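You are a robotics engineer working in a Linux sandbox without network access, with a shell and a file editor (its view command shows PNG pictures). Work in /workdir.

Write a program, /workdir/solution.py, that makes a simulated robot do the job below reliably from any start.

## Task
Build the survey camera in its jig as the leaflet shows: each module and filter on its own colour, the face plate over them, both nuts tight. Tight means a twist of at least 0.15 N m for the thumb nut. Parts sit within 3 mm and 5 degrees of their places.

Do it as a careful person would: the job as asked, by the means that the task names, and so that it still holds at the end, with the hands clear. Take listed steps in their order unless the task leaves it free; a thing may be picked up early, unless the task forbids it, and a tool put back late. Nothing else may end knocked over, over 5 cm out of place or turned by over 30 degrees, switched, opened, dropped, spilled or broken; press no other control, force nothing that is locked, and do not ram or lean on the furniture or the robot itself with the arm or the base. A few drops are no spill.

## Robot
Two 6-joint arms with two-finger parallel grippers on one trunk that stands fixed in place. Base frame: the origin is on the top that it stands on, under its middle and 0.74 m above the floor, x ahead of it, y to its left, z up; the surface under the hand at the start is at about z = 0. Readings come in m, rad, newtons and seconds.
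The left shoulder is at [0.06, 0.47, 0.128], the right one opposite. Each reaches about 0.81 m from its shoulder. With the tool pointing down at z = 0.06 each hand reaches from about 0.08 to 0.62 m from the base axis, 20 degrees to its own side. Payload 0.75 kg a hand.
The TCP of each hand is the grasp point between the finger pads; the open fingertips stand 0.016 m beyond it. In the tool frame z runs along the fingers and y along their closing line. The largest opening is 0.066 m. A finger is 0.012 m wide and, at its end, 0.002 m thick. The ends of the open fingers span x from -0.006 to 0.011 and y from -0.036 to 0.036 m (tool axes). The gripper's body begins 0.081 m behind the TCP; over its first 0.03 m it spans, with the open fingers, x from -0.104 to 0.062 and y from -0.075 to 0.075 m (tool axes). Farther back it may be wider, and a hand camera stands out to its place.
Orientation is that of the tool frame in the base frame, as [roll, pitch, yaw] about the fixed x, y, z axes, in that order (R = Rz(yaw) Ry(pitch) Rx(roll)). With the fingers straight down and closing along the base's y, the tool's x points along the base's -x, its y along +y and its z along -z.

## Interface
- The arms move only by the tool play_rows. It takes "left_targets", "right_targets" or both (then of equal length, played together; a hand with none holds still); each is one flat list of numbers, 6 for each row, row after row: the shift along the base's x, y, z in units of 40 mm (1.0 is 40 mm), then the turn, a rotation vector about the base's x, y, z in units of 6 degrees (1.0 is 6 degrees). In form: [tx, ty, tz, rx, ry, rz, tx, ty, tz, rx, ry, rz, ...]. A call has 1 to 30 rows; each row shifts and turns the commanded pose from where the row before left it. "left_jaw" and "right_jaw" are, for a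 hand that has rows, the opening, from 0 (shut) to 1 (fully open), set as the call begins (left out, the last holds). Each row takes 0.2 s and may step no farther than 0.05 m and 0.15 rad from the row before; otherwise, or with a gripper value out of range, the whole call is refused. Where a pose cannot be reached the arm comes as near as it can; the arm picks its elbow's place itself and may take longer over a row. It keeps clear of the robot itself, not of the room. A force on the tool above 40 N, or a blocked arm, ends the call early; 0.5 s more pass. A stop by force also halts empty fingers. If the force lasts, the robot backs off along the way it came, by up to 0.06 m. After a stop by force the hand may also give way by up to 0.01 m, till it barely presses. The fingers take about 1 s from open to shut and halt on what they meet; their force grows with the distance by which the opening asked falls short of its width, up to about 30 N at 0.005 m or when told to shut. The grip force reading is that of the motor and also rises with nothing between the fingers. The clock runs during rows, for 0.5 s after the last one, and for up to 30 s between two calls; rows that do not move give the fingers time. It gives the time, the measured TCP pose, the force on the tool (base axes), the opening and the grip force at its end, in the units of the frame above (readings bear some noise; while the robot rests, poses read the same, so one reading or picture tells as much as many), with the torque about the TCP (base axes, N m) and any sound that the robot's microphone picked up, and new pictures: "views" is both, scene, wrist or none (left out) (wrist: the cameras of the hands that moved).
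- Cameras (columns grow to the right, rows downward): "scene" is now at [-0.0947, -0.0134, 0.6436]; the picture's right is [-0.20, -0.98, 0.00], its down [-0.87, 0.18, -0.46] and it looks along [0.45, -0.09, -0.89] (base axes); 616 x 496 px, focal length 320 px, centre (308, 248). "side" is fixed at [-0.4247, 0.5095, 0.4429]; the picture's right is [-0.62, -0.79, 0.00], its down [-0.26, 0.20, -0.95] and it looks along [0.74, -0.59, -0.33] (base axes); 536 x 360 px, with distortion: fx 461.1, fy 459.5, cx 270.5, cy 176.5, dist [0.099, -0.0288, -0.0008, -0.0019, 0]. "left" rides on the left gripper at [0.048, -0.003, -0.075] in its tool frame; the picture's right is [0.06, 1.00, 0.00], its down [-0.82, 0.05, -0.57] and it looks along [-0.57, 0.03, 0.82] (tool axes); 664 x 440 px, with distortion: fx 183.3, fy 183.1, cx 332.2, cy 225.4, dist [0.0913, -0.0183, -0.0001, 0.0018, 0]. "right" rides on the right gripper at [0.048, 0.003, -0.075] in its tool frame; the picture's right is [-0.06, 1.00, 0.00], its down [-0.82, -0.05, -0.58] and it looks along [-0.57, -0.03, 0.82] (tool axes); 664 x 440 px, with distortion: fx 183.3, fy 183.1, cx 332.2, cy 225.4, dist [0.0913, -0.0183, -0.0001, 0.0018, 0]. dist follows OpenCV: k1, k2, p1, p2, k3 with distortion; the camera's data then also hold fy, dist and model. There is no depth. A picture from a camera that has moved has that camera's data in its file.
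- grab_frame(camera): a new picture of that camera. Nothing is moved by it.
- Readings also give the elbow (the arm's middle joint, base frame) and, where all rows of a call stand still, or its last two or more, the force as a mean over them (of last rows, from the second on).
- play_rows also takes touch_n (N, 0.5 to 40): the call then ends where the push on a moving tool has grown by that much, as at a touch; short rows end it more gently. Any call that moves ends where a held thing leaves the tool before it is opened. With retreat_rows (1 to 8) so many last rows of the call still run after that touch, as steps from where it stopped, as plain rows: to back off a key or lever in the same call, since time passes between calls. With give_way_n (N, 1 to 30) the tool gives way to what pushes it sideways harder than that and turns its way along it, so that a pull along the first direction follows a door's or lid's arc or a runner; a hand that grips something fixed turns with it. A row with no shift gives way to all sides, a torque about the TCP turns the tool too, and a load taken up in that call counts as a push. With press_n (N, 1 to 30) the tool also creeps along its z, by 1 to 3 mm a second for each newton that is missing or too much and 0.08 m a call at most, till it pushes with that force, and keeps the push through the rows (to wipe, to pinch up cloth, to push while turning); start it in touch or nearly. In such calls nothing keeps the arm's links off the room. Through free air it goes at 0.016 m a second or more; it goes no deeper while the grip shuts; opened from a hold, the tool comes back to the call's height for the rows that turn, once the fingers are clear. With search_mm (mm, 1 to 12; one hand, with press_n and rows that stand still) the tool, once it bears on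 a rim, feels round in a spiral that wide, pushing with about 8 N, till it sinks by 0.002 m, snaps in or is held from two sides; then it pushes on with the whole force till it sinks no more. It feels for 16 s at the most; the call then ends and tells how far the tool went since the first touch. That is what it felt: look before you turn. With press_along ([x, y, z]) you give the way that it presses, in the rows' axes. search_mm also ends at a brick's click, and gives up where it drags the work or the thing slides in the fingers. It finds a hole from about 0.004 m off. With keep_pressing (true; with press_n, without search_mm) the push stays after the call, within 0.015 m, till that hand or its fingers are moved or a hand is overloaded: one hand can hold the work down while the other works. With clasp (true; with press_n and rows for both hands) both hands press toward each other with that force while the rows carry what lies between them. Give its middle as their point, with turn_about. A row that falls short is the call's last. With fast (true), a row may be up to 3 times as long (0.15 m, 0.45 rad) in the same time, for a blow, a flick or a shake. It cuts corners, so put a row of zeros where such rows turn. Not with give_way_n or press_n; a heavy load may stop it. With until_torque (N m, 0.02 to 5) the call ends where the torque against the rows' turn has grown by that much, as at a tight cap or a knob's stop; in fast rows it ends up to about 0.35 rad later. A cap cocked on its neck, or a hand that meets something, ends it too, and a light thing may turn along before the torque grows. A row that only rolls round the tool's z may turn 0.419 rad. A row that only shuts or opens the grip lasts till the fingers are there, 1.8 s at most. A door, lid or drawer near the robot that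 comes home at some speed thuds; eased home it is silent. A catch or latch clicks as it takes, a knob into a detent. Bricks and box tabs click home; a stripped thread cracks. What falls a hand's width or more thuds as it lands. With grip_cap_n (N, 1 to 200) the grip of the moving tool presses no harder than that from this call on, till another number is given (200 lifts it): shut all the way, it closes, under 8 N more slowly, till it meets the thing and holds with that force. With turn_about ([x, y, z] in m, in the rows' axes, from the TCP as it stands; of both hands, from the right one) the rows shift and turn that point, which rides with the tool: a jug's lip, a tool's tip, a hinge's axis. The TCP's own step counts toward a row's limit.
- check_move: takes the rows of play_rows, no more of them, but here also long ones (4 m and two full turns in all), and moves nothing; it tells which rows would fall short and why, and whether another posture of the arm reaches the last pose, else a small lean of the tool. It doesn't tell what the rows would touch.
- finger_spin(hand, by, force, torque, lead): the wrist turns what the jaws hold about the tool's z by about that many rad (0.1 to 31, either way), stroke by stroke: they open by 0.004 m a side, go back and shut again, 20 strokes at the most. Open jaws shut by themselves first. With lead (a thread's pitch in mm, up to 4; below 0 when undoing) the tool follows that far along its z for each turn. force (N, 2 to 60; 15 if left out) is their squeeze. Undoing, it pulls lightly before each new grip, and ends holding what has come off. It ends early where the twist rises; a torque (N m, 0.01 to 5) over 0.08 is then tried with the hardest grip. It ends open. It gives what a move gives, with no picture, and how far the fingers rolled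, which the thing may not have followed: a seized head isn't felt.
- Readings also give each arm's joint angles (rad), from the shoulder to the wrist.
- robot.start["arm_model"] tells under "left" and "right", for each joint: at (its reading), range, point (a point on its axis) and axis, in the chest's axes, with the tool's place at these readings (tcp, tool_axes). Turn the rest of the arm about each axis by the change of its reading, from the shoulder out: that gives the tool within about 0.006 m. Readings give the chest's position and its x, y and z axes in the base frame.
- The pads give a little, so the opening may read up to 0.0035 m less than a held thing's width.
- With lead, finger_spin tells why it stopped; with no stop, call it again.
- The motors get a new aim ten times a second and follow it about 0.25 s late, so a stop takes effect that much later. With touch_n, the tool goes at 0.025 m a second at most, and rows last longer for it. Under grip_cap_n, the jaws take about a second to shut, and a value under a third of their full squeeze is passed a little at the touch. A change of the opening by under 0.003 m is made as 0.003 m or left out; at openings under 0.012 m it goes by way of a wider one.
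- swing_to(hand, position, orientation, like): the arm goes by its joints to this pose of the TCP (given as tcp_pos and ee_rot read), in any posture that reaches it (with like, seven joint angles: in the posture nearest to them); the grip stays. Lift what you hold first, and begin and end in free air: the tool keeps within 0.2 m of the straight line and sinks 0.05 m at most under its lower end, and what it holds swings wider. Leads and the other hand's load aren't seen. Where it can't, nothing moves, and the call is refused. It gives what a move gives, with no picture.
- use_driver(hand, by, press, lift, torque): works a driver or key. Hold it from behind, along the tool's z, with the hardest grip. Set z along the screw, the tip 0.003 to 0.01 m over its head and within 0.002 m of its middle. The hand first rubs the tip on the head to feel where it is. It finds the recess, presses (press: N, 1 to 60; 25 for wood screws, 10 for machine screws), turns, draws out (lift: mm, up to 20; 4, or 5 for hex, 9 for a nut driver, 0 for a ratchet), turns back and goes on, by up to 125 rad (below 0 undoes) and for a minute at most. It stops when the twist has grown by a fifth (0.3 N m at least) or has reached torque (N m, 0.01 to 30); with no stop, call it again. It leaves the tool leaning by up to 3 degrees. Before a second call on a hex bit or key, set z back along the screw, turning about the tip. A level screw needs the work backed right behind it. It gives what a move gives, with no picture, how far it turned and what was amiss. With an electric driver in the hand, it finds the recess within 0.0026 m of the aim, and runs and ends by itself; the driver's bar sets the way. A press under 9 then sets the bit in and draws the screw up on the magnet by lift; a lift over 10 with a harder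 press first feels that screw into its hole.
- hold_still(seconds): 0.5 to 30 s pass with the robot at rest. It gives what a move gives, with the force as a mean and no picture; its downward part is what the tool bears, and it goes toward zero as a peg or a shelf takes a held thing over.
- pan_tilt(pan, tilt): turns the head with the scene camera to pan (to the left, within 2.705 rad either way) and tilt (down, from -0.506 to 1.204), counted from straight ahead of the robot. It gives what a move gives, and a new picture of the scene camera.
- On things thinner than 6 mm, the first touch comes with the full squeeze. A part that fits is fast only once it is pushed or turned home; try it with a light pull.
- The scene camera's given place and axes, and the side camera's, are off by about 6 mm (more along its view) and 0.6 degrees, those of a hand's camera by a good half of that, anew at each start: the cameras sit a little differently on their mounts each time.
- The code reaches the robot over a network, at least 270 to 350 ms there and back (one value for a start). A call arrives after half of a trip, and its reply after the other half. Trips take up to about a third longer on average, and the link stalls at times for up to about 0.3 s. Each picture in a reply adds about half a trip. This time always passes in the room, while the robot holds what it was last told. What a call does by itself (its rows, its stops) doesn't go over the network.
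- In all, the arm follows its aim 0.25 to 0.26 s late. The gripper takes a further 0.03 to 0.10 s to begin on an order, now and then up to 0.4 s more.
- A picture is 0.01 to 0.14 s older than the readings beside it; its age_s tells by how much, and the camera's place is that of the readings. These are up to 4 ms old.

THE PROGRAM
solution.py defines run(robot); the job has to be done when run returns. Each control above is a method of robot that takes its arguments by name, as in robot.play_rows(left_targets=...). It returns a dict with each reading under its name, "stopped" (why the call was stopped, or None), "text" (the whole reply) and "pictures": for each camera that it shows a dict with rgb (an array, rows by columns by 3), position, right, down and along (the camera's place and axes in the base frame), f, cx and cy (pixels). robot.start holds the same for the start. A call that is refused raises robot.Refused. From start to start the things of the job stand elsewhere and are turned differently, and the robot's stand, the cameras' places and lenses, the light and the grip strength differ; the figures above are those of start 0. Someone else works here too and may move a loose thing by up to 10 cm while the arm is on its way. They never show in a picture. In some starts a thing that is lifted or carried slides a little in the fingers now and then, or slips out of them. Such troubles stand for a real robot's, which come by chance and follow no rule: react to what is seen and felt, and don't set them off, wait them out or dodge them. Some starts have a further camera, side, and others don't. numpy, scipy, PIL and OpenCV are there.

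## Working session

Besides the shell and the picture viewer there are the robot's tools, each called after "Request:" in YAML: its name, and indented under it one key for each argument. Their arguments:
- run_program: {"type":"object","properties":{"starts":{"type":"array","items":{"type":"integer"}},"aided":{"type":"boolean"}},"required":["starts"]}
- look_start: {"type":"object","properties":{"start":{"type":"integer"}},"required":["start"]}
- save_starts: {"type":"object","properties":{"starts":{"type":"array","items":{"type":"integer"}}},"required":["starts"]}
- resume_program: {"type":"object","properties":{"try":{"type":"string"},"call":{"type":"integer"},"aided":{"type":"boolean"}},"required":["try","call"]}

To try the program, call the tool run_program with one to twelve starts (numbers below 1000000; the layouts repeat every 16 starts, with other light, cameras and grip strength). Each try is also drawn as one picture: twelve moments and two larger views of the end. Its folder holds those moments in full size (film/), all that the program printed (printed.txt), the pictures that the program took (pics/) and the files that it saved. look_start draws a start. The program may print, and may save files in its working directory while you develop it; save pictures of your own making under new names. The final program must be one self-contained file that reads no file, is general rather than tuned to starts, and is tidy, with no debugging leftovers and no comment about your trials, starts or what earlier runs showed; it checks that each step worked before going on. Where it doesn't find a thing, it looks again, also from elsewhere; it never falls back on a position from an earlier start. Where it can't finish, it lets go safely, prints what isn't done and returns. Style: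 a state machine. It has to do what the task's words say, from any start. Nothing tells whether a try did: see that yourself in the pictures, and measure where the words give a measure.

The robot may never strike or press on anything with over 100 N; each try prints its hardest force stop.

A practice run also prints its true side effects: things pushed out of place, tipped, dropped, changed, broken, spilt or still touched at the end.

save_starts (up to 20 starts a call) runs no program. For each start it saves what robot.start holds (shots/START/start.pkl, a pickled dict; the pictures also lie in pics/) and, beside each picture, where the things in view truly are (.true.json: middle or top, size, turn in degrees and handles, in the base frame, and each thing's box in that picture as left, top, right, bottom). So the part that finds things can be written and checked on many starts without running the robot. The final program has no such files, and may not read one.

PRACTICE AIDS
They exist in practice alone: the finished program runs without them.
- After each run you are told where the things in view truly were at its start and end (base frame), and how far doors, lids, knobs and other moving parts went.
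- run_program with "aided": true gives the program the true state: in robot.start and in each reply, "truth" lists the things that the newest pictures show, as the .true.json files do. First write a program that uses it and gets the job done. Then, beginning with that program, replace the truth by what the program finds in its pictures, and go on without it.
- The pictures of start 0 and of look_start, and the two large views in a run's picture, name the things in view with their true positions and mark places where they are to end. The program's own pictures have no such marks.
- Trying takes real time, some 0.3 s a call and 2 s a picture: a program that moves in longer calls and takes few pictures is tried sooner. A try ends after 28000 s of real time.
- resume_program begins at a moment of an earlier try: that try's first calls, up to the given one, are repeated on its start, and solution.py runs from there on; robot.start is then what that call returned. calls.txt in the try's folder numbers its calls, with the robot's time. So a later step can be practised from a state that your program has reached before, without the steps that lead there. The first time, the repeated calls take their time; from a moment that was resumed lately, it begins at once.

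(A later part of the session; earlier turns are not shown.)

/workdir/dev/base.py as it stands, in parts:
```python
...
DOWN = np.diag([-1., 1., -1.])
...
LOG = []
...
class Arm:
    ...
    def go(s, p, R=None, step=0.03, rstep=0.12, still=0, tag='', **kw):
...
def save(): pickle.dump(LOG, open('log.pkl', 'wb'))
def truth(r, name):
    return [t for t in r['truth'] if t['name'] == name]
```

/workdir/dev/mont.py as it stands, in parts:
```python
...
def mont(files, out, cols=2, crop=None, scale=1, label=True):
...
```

View /workdir/view/a.png

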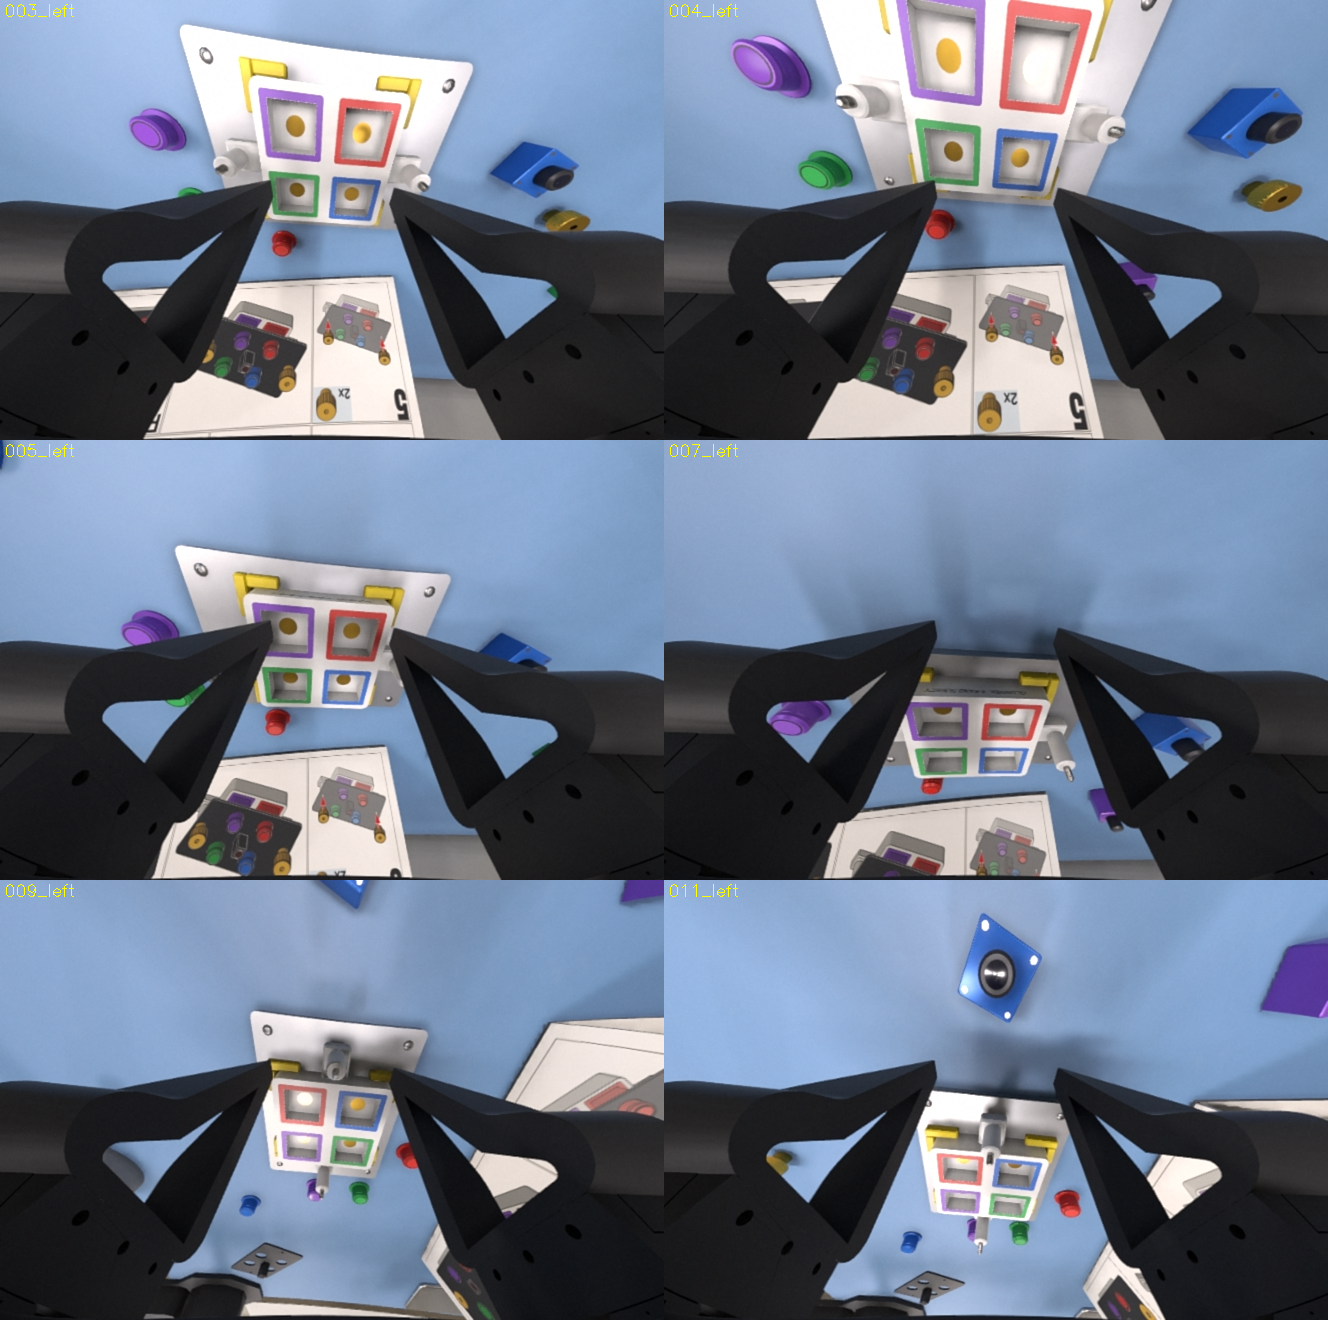

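View /workdir/view/b.png

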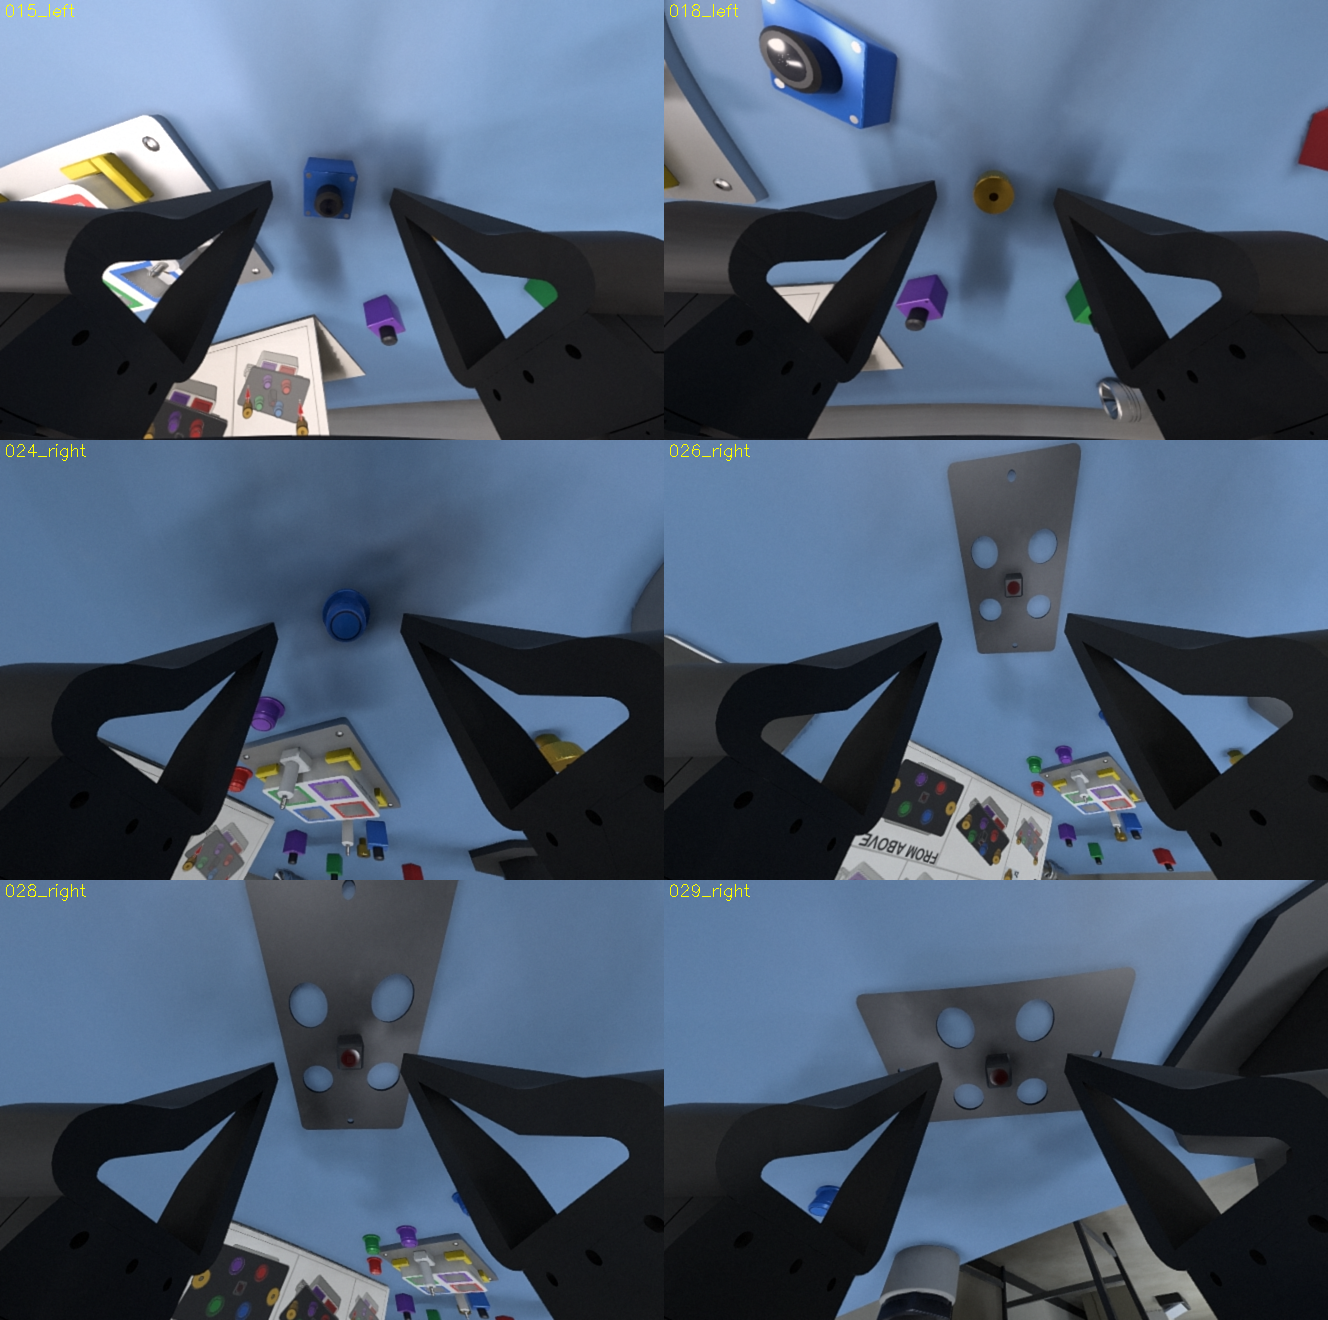

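```bash
cd /workdir; python3 dev/mont.py runs/003_start1/pics 004 -c 1 -r 50,0,650,260 -s 2.6 -o view/a.png; python3 dev/mont.py runs/003_start1/pics 007 011 -c 2 -r 230,190,440,380 -s 3.6 -o view/b.png
```

```text
(no output)
```

View /workdir/view/a.png

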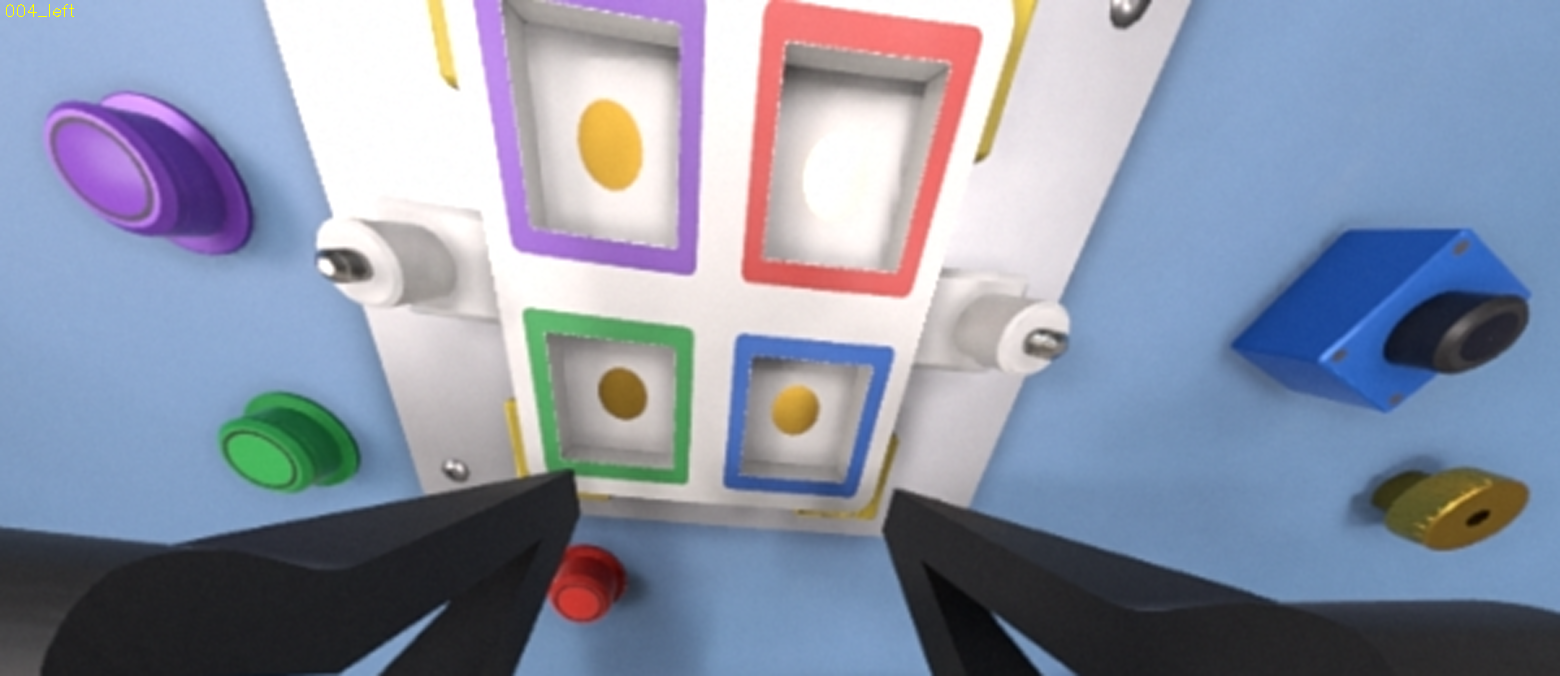

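View /workdir/view/b.png

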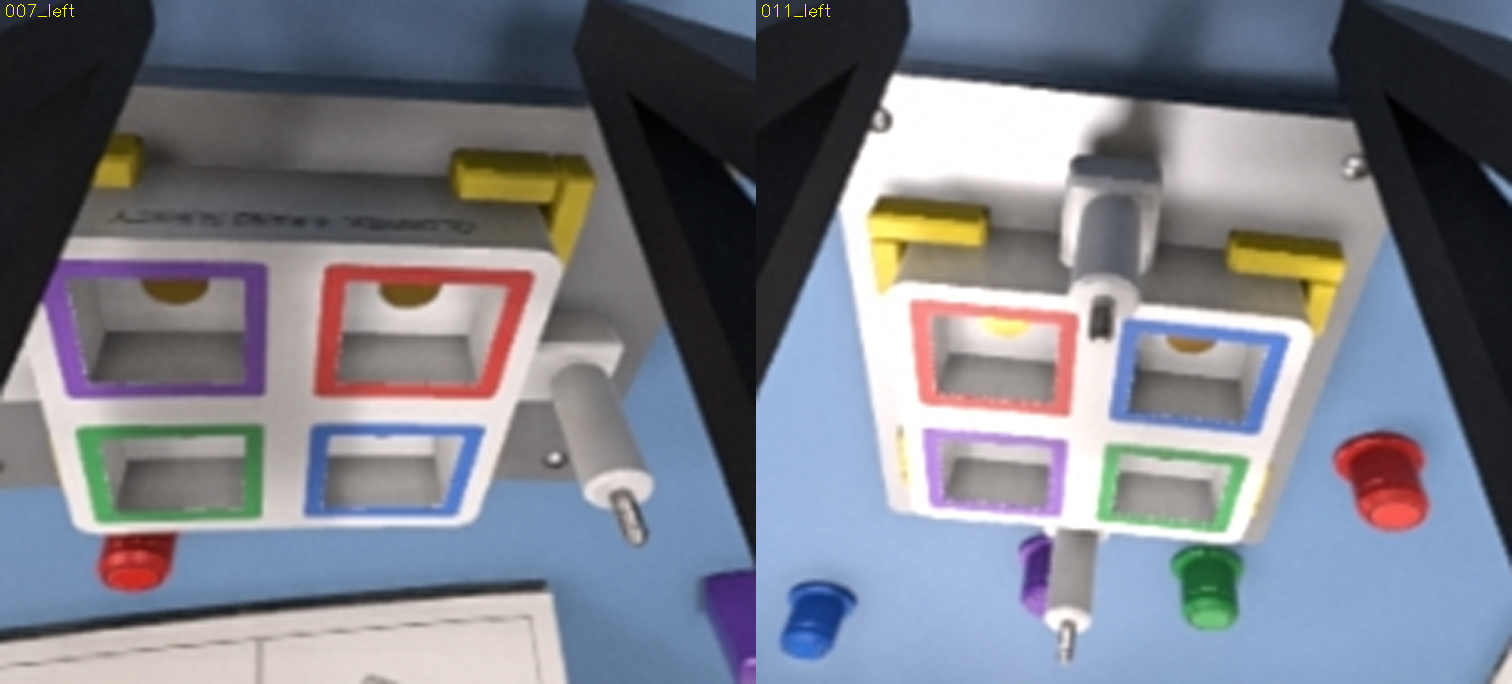

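```bash
cd /workdir; cat > dev/vis.py <<'EOF'
import numpy as np, cv2, pickle
from scipy.spatial.transform import Rotation as Rot
from scipy.optimize import least_squares
from scipy import ndimage as ndi
np.set_printoptions(precision=4, suppress=True, linewidth=200)
def Rz(a): return Rot.from_euler('z', a).as_matrix()
def rv(R): return Rot.from_matrix(R).as_rotvec()
def ex(v): return Rot.from_rotvec(v).as_matrix()
class Cam:
    def __init__(s, pic):
        s.rgb = pic['rgb']; s.p = np.array(pic['position'], float)
        R = np.array([pic['right'], pic['down'], pic['along']], float).T
        u,_,v = np.linalg.svd(R); s.R = u@v
        s.f = np.array([pic['f'], pic.get('fy', pic['f'])]); s.c = np.array([pic['cx'], pic['cy']])
        s.k = np.array(pic['dist'] if pic.get('dist') is not None else np.zeros(5), float)
    def pc(s, X):
        x, y = X[...,0]/X[...,2], X[...,1]/X[...,2]
        r2 = x*x+y*y; k = s.k
        g = 1+k[0]*r2+k[1]*r2*r2+k[4]*r2**3
        return np.stack([x*g+2*k[2]*x*y+k[3]*(r2+2*x*x), y*g+k[2]*(r2+2*y*y)+2*k[3]*x*y], -1)*s.f+s.c
    def proj(s, X): return s.pc((np.asarray(X)-s.p)@s.R)
    def rayc(s, uv):
        uv = np.asarray(uv, float); n = (uv-s.c)/s.f; x = n.copy()
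        for _ in range(30):
            x = x+(uv-s.pc(np.concatenate([x, np.ones(x.shape[:-1]+(1,))], -1)))/s.f*0.9
        return np.concatenate([x, np.ones(x.shape[:-1]+(1,))], -1)
    def ray(s, uv): return s.rayc(uv)@s.R.T
    def onz(s, uv, z):
        d = s.ray(uv); return s.p+d*((z-s.p[2])/d[...,2])[...,None]
def tri(cams, uvs):
    A = np.zeros((3,3)); b = np.zeros(3)
    for c, uv in zip(cams, uvs):
        d = c.ray(uv); d /= np.linalg.norm(d); M = np.eye(3)-np.outer(d,d); A += M; b += M@c.p
    X = np.linalg.solve(A, b)
    return X, [np.round(c.proj(X)-uv,1).tolist() for c, uv in zip(cams, uvs)]
def samp(im, uv):
    return ndi.map_coordinates(im, [uv[...,1], uv[...,0]], order=1, mode='nearest')
def load(run): return pickle.load(open(f'/workdir/runs/{run}/log.pkl','rb'))
def draw(cam, polys, crop=None, s=3):
    im = cv2.resize(cam.rgb[:,:,::-1], None, fx=s, fy=s, interpolation=cv2.INTER_CUBIC)
    for P in polys:
        for u in (cam.proj(P)+0.5)*s-0.5:
            if np.all(np.abs(u)<5000): cv2.circle(im, (int(round(u[0])), int(round(u[1]))), 0, (0,255,255), -1)
    if crop: im = im[crop[1]*s:crop[3]*s, crop[0]*s:crop[2]*s]
    return im
EOF
cat > dev/m1.py <<'EOF'
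from vis import *
L = load('003_start1')
views = [(t, Cam(r['pictures']['left'])) for t,h,p,R,r in L if t in ('H.2','H.13','H.09','H.085','H.085b','H.085c','stud','stud2')]
H = np.array([0.288,0.12,0])
def model(pitch, a, b, z):
    P=[];N=[];S=[]
    t=np.linspace(-.38,.38,12)
    for sx in(-1,1):
        for sy in(-1,1):
            c=np.array([sx*pitch/2,sy*pitch/2,z])
            for n in ([1,0,0],[-1,0,0],[0,1,0],[0,-1,0]):
                n=np.array(n,float); tt=np.cross([0,0,1],n)
                for w,sg in((a,1),(b,-1)):
                    for q in t: P.append(c+n*w/2+tt*q*b); N.append(n*sg)
    return np.array(P)+H,np.array(N)
def cents(cam):
    hsv=cv2.cvtColor(cam.rgb,cv2.COLOR_RGB2HSV)
    return hsv
def edges(cam,P,N,rng):
    im=cam.rgb.astype(float); F=im.max(2)-im.min(2)
    u=cam.proj(P); T=np.cross([0,0,1],N); t=cam.proj(P+T*1e-4)-u; n=np.stack([t[:,1],-t[:,0]],1); n/=np.linalg.norm(n,axis=1)[:,None]
    n*=np.sign(np.sum(n*(cam.proj(P+N*1e-4)-u),1))[:,None]
    s=np.arange(-rng-1,rng+1.01,.25)
    pr=samp(F,u[:,None]+n[:,None]*s[None,:,None])
    g=-ndi.gaussian_filter1d(pr,3,order=1,axis=1)*4
    i=g[:,4:-4].argmax(1)+4; k=np.arange(len(i))
    a,b,c=g[k,i-1],g[k,i],g[k,i+1]; d=s[i]+.25*np.clip(.5*(a-c)/(a-2*b+c-1e-9),-1,1)
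    ok=(b>15)&(u[:,0]>3)&(u[:,0]<660)&(u[:,1]>3)&(u[:,1]<436)&(samp(im.max(2),u+n*3)>60)&(samp(im.max(2),u-n*3)>60)
    return u+n*d[:,None],n,ok
par=np.array([.048,.040,.032]); Z=0.027
import copy
def moved(c,x):
    d=copy.copy(c); d.R=ex(x[3:])@c.R; d.p=c.p+x[:3]; return d
X=np.zeros((len(views),6))
# coarse 2d init
for j,(t,c) in enumerate(views):
    im=c.rgb.astype(float); F=cv2.GaussianBlur(im.max(2)-im.min(2),(0,0),1); best=None
    P,N=model(*par,Z)
    for dz in (-.006,0,.006):
      for dx in np.arange(-.016,.0161,.002):
        for dy in np.arange(-.016,.0161,.002):
            d=moved(c,np.array([dx,dy,dz,0,0,0])); sc=np.mean(samp(F,d.proj(P-N*.002))-samp(F,d.proj(P+N*.002)))
            if best is None or sc>best[0]: best=(sc,dx,dy,dz)
    X[j,:3]=best[1:]
for rng in (4,3,3,2,2,1.5,1.5):
    P,N=model(*par,Z); E=[edges(moved(c,X[j]),P,N,rng) for j,(t,c) in enumerate(views)]
    def res(v):
        P,N=model(par[0],*v[:2],Z); out=[]
        for j,(t,c) in enumerate(views):
            q,n,ok=E[j]; out.append(np.sum((moved(c,v[2+6*j:8+6*j]).proj(P)-q)*n,1)[ok])
        return np.concatenate(out)
    o=least_squares(res,np.r_[par[1:],X.ravel()],loss='cauchy',f_scale=.3,x_scale=1e-3)
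    par[1:]=o.x[:2]; X=o.x[2:].reshape(-1,6)
    print(par,np.median(np.abs(o.fun)),len(o.fun))
for j,(t,c) in enumerate(views): print(t,c.p,X[j,:3]*1000,np.degrees(X[j,3:]))
cams={t:moved(c,X[j]) for j,(t,c) in enumerate(views)}
pickle.dump(cams,open('/workdir/dev/cams1.pkl','wb'))
P,N=model(*par,Z)
from mont import mont
mont([draw(cams[t],[P],(180,0,500,330),2) for t in ('H.09','H.085','H.085c','stud')],'/workdir/view/a.png')
EOF
cd dev; python3 m1.py
```

```text
[0.048  0.0381 0.03  ] 0.12177404760516153 2817
[0.048  0.0381 0.0299] 0.114791116408511 2841
[0.048  0.0381 0.0299] 0.11468192448968559 2840
[0.048  0.0381 0.0299] 0.11478840005564722 2839
[0.048  0.0381 0.0299] 0.1147749840010374 2839
[0.048  0.0381 0.0299] 0.11427273720587036 2840
[0.048  0.0381 0.0299] 0.11423634030211831 2840
H.2 [0.236  0.119  0.2715] [ 4.8254  2.3518 -6.488 ] [1.0122 0.5791 2.0429]
H.13 [0.2368 0.1174 0.2064] [ 5.3163  0.4016 -4.2509] [1.295  0.6552 2.1413]
H.09 [0.2369 0.1174 0.1674] [ 5.1591  0.2591 -3.1322] [1.3022 0.5193 2.1854]
H.085 [0.2731 0.1195 0.1569] [ 3.427   0.2761 -2.6545] [1.1351 0.6207 2.1555]
H.085b [0.2002 0.1165 0.1479] [ 8.0901  0.0715 -2.1791] [1.4196 0.6015 2.2198]
H.085c [0.1489 0.1199 0.1103] [ 9.9175  0.1302 -1.3981] [1.4357 0.3693 2.225 ]
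stud [0.2839 0.2352 0.1569] [ 0.5275 -3.3959 -2.5172] [0.726  0.5453 2.4399]
stud2 [0.2851 0.2872 0.1299] [ 0.9081 -6.3653 -0.8538] [0.856  0.7575 2.2462]
```

View /workdir/view/a.png

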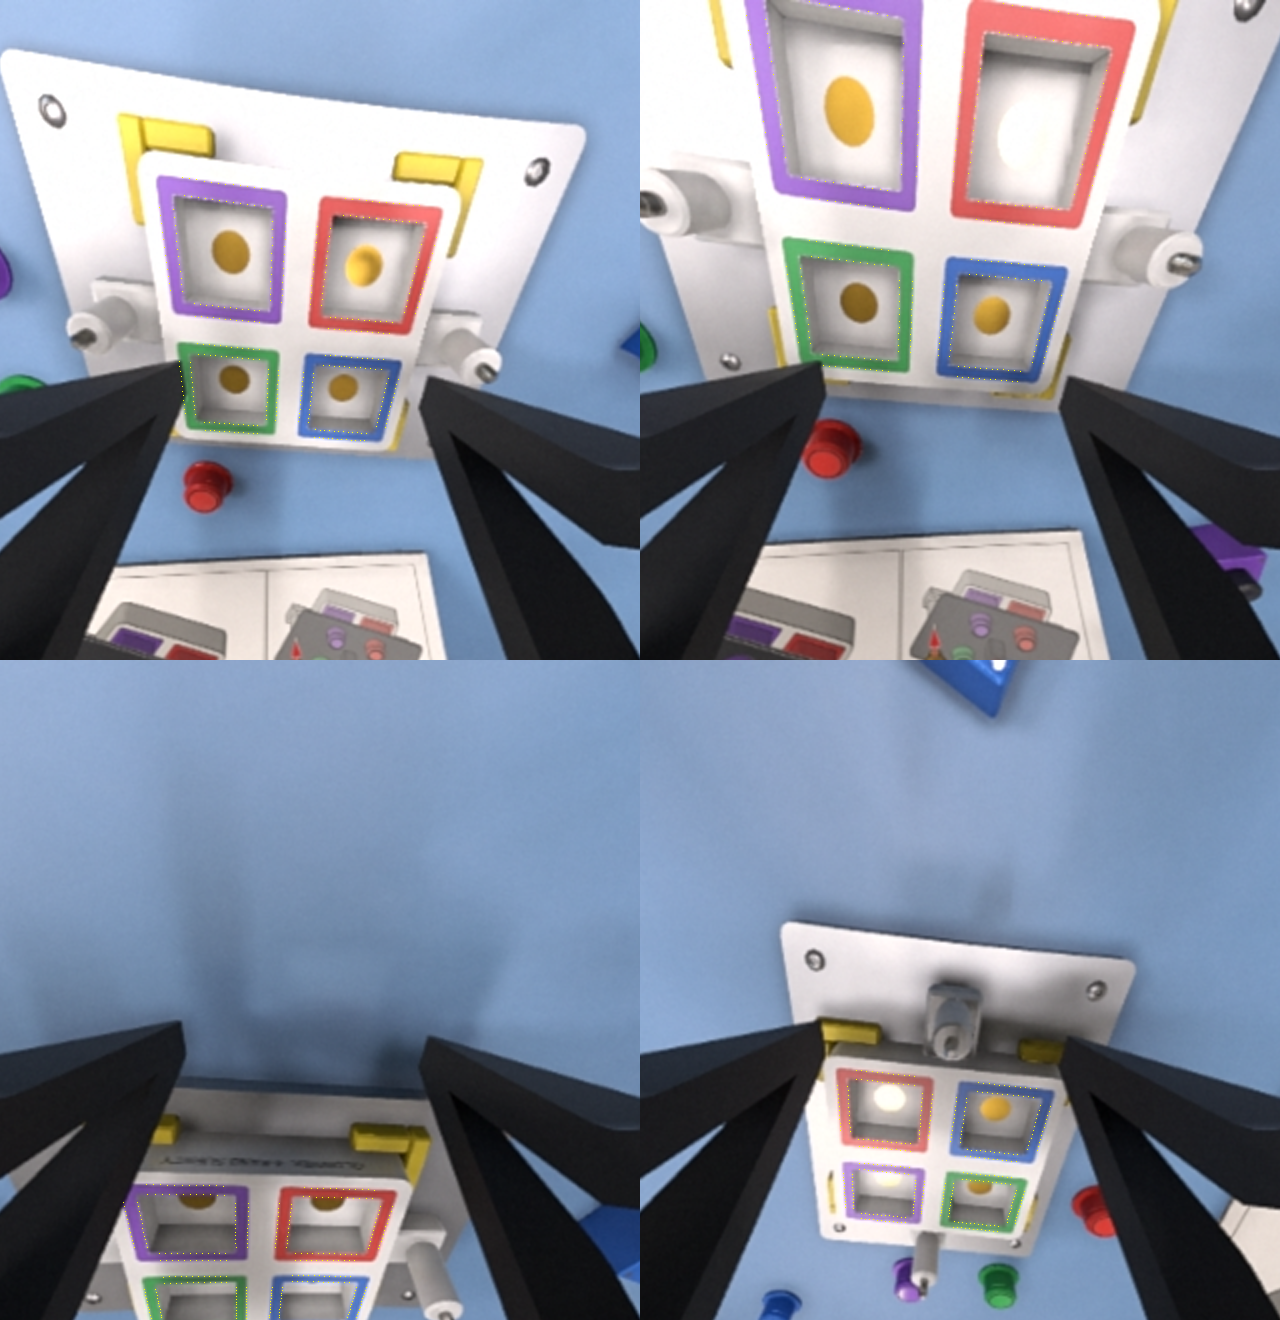

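```bash
cd /workdir/dev; sed -i 's/par=np.array(\[.048,.040,.032\]); Z=0.027/par=np.array([.050,.040,.0312]); Z=0.026/' m1.py; python3 m1.py | tail -10; cat > m2.py <<'EOF'
from vis import *
cams=pickle.load(open('cams1.pkl','rb'))
H=np.array([0.288,0.12,0])
def a(u,v): return np.array([(u+.5)/2.6-.5+50,(v+.5)/2.6-.5])
def b(u,v): return np.array([(u+.5)/3.6-.5+230,(v+.5)/3.6-.5+190])
def c(u,v): return b(u-756,v)
A,B,C=cams['H.085'],cams['H.085c'],cams['stud2']
for n,cs,us in [('post+ top',[A,B,C],[a(1034,337),b(618,487),c(1103,295)]),
 ('stud+ tip',[A,B,C],[a(1056,344),b(638,538),c(1101,333)]),
 ('stud- tip',[A,C],[a(328,264),c(1066,657)]),
 ('post- top',[A,C],[a(361,262),c(1068,617)]),
 ('gold red',[cams['H.09'],B],[np.array([364/2+180-.25,265/2-.25]),b(409,288)]),
 ]:
    X,e=tri(cs,us); print(n,(X-H)*1000,e)
for z in (.008,.010,.012,.014): print(z,(A.onz(a(610,145),z)-H)*1000,(A.onz(a(622,393),z)-H)*1000,(A.onz(a(796,410),z)-H)*1000, (cams['H.09'].onz(np.array([231/2+180-.25,251/2-.25]),z)-H)*1000)
d=cams['H.09']
for u in [(52,111),(537,171),(2,50),(586,126)]:
    for z in (.008,.009): print(u,z,(d.onz(np.array([u[0]/2+180-.25,u[1]/2-.25]),z)-H)*1000)
EOF
python3 m2.py
```

```text
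[0.05   0.0396 0.0312] 0.1142725630025147 2840
[0.05   0.0396 0.0312] 0.11423620011571632 2840
H.2 [0.236  0.119  0.2715] [2.8598 2.4081 2.4292] [1.0122 0.5791 2.0429]
H.13 [0.2368 0.1174 0.2064] [3.4045 0.31   2.0469] [1.295  0.6552 2.1413]
H.09 [0.2369 0.1174 0.1674] [3.2449 0.1616 1.5872] [1.3022 0.5193 2.1854]
H.085 [0.2731 0.1195 0.1569] [2.9489 0.2668 1.6474] [1.1351 0.6207 2.1555]
H.085b [0.2002 0.1165 0.1479] [ 4.7688 -0.0713  1.7676] [1.4196 0.6015 2.2198]
H.085c [0.1489 0.1199 0.1103] [4.5349 0.1315 1.0145] [1.4357 0.3693 2.225 ]
stud [0.2839 0.2352 0.1569] [0.3787 1.2627 1.7904] [0.726  0.5453 2.4399]
stud2 [0.2851 0.2872 0.1299] [0.8252 0.3361 2.3981] [0.856  0.7575 2.2462]
post+ top [-0.3902 68.2127 41.5652] [[-0.4, 0.6], [0.3, -0.4], [-0.1, 0.4]]
stud+ tip [-0.2709 68.1559 50.6521] [[0.3, 0.8], [-0.2, -0.7], [-0.3, 0.4]]
stud- tip [ -0.0017 -68.4106  50.4665] [[0.2, 0.9], [-0.3, -0.1]]
post- top [ -0.3175 -68.1158  41.274 ] [[0.1, 0.4], [-0.2, -0.0]]
gold red [-25.533   24.7292  13.7967] [[-0.1, -0.0], [0.1, 0.0]]
0.008 [-25.6193 -25.8607   8.    ] [ 25.8951 -26.0619   8.    ] [25.9585 26.0185  8.    ] [-24.7537 -25.4933   8.    ]
0.01 [-25.4377 -25.5203  10.    ] [ 25.3923 -25.7188  10.    ] [25.4549 25.6698 10.    ] [-25.0407 -25.2069  10.    ]
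0.012 [-25.2561 -25.1798  12.    ] [ 24.8896 -25.3756  12.    ] [24.9512 25.321  12.    ] [-25.3277 -24.9205  12.    ]
0.014 [-25.0746 -24.8394  14.    ] [ 24.3868 -25.0325  14.    ] [24.4476 24.9723 14.    ] [-25.6147 -24.6341  14.    ]
(52, 111) 0.008 [-55.6385 -78.334    8.    ]
(52, 111) 0.009 [-55.5902 -77.8626   9.    ]
(537, 171) 0.008 [-55.8989  78.3374   8.    ]
(537, 171) 0.009 [-55.849   77.8356   9.    ]
(2, 50) 0.008 [-66.8331 -88.017    8.    ]
(2, 50) 0.009 [-66.7152 -87.4854   9.    ]
(586, 126) 0.008 [-67.327  88.153   8.   ]
(586, 126) 0.009 [-67.2061  87.5902   9.    ]
```

```bash
cd /workdir; python3 - <<'EOF'
import sys; sys.path.insert(0,'dev')
from mont import *
d='runs/003_start1/pics/'
def c(n,x,y,w=50): return cv2.resize(cv2.imread(d+n+'.png')[max(0,y-w):y+w,max(0,x-w):x+w],None,fx=250/w,fy=250/w,interpolation=cv2.INTER_CUBIC)
g=lambda im:(255*(im/255.)**0.7).astype(np.uint8)
mont([g(c('015_left',330,190)),g(c('018_left',330,192)),g(c('024_right',346,175)),c('004_left',610,195),g(c('029_right',335,190)),c('018_left',160,70,80)],'view/a.png',3)
EOF
```

```text
(no output)
```

View /workdir/view/a.png

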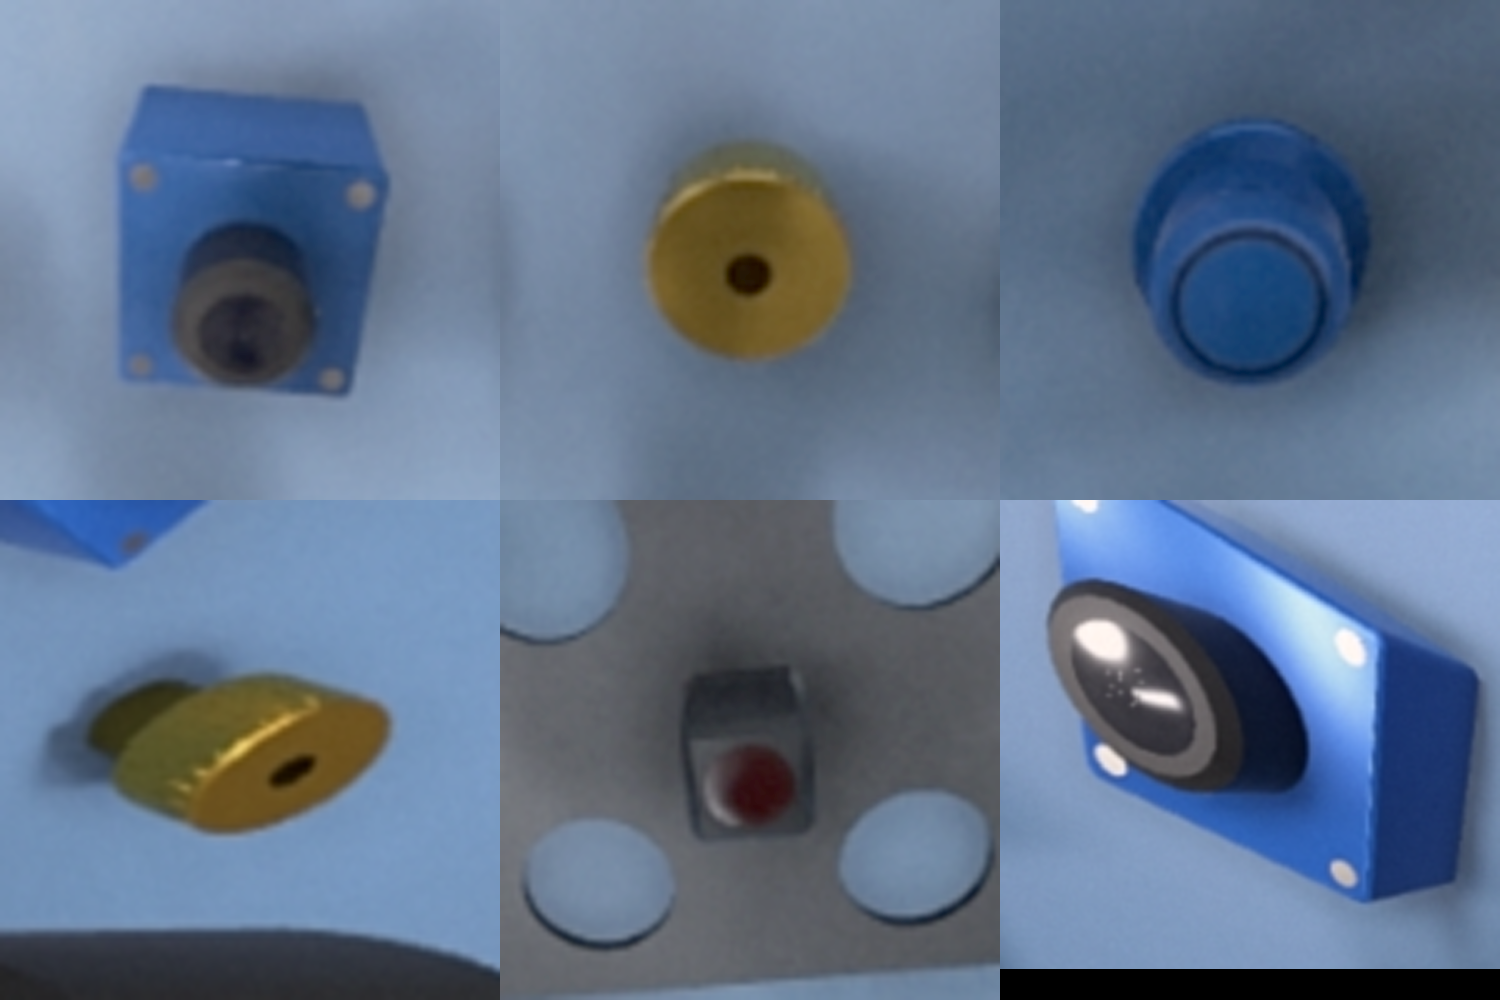

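```bash
cd /workdir/dev; cat > kin.py <<'EOF'
import numpy as np
from scipy.spatial.transform import Rotation as Rot
def rv(R): return Rot.from_matrix(R).as_rotvec()
def ex(v): return Rot.from_rotvec(v).as_matrix()
J6=[0,1,3,4,5,6]
class Kin:
    def __init__(s, start, h):
        m=start['arm_model'][h]; C=np.array(start['chest axes']).T; c=np.array(start['chest position'])
        s.at=np.array(m['at'])[J6]; s.pt=np.array(m['point'])[J6]@C.T+c
        a=np.array(m['axis'])[J6]@C.T; s.ax=a/np.linalg.norm(a,axis=1)[:,None]
        s.p0=C@m['tcp']+c; u,_,v=np.linalg.svd(C@np.array(m['tool_axes']).T); s.R0=u@v
        s.rng=np.array(m['range'])[J6]
    def fk(s,q,full=False):
        R=np.eye(3); t=np.zeros(3); A=[];P=[]
        for i in range(6):
            A.append(R@s.ax[i]); P.append(R@s.pt[i]+t)
            E=ex(s.ax[i]*(q[i]-s.at[i])); t=t+R@(s.pt[i]-E@s.pt[i]); R=R@E
        p=R@s.p0+t; Rt=R@s.R0
        if not full: return p,Rt
        A=np.array(A);P=np.array(P)
        return p,Rt,np.vstack([np.cross(A,p-P).T,A.T]),P
    def ik(s,p,R,q):
        q=np.array(q,float)
        for _ in range(60):
            a,B,J,_=s.fk(q,True); e=np.r_[p-a,rv(R@B.T)]
            if np.abs(e).max()<1e-7: break
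            d=np.linalg.solve(J.T@J+1e-6*np.eye(6),J.T@e); q+=d*min(1,.3/np.abs(d).max())
        return q
EOF
cat > k1.py <<'EOF'
from vis import *
from kin import *
st=pickle.load(open('/workdir/shots/1/start.pkl','rb'))
K={h:Kin(st,h) for h in('left','right')}; prev={h:K[h].at for h in K}
for t,h,p,R,r in load('003_start1'):
    q=np.array(r[h+'_joint angles'])[J6]; a,B=K[h].fk(q)
    qc=K[h].ik(p,R,q)
    mp=np.array(r[h+'_tcp_pos']); mR=Rot.from_euler('xyz',r[h+'_ee_rot']).as_matrix()
    qm=K[h].ik(mp,mR,q)
    print(f'{t:7s}',h[0],'fk err',np.round((a-mp)*1000,1),'dq',np.round((qm-prev[h])*1000).astype(int),'cmd-q',np.round((qc-qm)*1000,1))
    prev[h]=qm
EOF
python3 k1.py
```

```text
H.2     l fk err [-0.1  0.4  0.1] dq [ 685  463 -271   -4 -187  685] cmd-q [ -7.5   5.4 -15.2   6.8  -4.3  -6.1]
H.13    l fk err [ 0.1 -0.   0.1] dq [   1   29  177   -2 -230    0] cmd-q [-8.2 10.9 -5.1  8.4  3.6 -6.8]
H.09    l fk err [-0.  -0.2  0.6] dq [   0   39   79    0 -118    1] cmd-q [-8.  12.8 -4.1  8.8  0.8 -7.6]
H.085   l fk err [-0.  -0.1 -0.1] dq [-73  73 -73   0   9 -69] cmd-q [-11.4  16.8 -31.9   9.   15.6 -15. ]
H.085b  l fk err [0.2 0.1 0.1] dq [152 -86 165  -1 -51 151] cmd-q [ -3.1 -29.5   2.7  10.5  -1.6  -5.8]
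H.085c  l fk err [-0.4  0.1 -0.1] dq [ 117   -9  158   -2 -150  120] cmd-q [ -3.  -18.4  -6.7  12.9  -2.5  -8.5]
        l fk err [-0.2 -0.2  0.7] dq [-108  -10 -141    0  156 -110] cmd-q [-12.5 -17.2 -23.4  12.7   7.6 -16.1]
stud    l fk err [-0.2  0.2 -0.2] dq [ -199   -99   120    23   -28 -1779] cmd-q [ -0.6 -21.7   0.1 -11.4  -4.8   6.1]
stud2   l fk err [-0.3 -0.   0.4] dq [-103  -64  190   -1 -124 -104] cmd-q [  1.6 -21.8   9.  -10.6 -15.8   9. ]
        l fk err [ 0.1 -0.1  0.2] dq [ -3 -69 -51  -1 129  -1] cmd-q [  4.6 -20.8  -9.6  -9.8  -8.2  10.3]
M.1     l fk err [ 0.2  0.2 -0. ] dq [ -96 -124  120  -11  -17 1089] cmd-q [ -5.5 -13.2   2.1   1.8  -6.2   1.3]
M.04    l fk err [-0.  -0.1 -0.1] dq [  -1   77  107   -2 -216    9] cmd-q [ -4.8  27.8  -2.3   3.4 -11.7  -7.3]
        l fk err [0.2 0.1 0.7] dq [  1 -78 -89   0 206   2] cmd-q [ -5.9 -12.7 -15.9   3.5   3.4  -8.8]
N.1     l fk err [-0.3  0.3 -0.2] dq [-288   -3  -20    1    7   81] cmd-q [ -5.2  10.2 -17.1   2.8  -1.7   6.1]
N.035   l fk err [ 0.1  0.2 -0.2] dq [  -4  117   94    2 -230   -1] cmd-q [-1.6 21.2 -2.1  0.6 -8.5  6.6]
        l fk err [0.2 0.2 0.2] dq [   1 -154 -205   -1  398    2] cmd-q [ -2.1 -16.1 -19.4   1.8   6.7   5.1]
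        r fk err [ 0.6  0.1 -0.2] dq [1283  288 -350   -5   52   96] cmd-q [ -1.2  13.5 -22.2   3.6   8.3 -10.7]
F.1     r fk err [0.5 0.4 0.2] dq [   0   57  237    3 -303  -10] cmd-q [-1.6 16.7 -6.7  0.4 -1.  -1.1]
F.035   r fk err [-0.4  0.6 -0. ] dq [   1   94   93    0 -188    1] cmd-q [-2.5 10.7 -0.6  0.4 -1.  -2.1]
        r fk err [0.2 0.5 0.7] dq [  -1  -75 -118   -1  233   -1] cmd-q [ -1.2 -22.8 -21.7   1.1  13.3  -0.8]
P.12    r fk err [0.1 0.4 0.3] dq [-316 -683  734    3  -85  -99] cmd-q [-4.1 -6.2  6.7 -1.7  1.5  1.7]
P.05    r fk err [-0.1  0.2 -0. ] dq [  -5  107  155    1 -276   -4] cmd-q [  0.7  27.2   0.9  -2.4 -12.2   5.3]
P.05b   r fk err [-0.2 -0.1 -0.2] dq [  -12    13     3    14     7 -1582] cmd-q [ 13.3  14.1  -1.3 -17.3 -19.7  17.1]
        r fk err [-0.2  0.2 -0.1] dq [  11 -159 -217  -13  386 1579] cmd-q [  1.7  -2.3 -11.5  -3.3  -2.3   7.7]
```

```bash
cd /workdir; cat > dev/e2.py <<'EOF'
def run(robot):
    L = Arm(robot, 'left'); K = Kin(robot.start, 'left')
    H = np.array(truth(robot.start, 'camera housing')[0]['centre'])
    L.go([H[0]+0.01, H[1], 0.2], DOWN)
    r = L.go([H[0]+0.01, H[1], 0.10], DOWN, views='wrist', tag='c')
    q0 = K.ik(L.p, L.R, np.array(r['left_joint angles'])[J6])
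    amp = np.array([0.025, 0.06, 0.04, 0.03, 0.03, 0.03])
    seq = list(np.arange(0, -1.001, -1/12))+list(np.arange(-1, 1.001, 1/12))+list(np.arange(1, -0.501, -1/12))
    for i, s in enumerate(seq):
        p, R = K.fk(q0+amp*s*np.array([1, 1, 1, 1, 1, 1]))
        L.go(p, R, tag='s', **({'views': 'wrist'} if i % 2 == 0 else {}))
    for i in range(3):
        r = robot.hold_still(seconds=2); LOG.append(('h', 'left', L.p, L.R, r))
    save()
EOF
cat dev/base.py dev/kin.py dev/e2.py > solution.py
```

```text
(no output)
```

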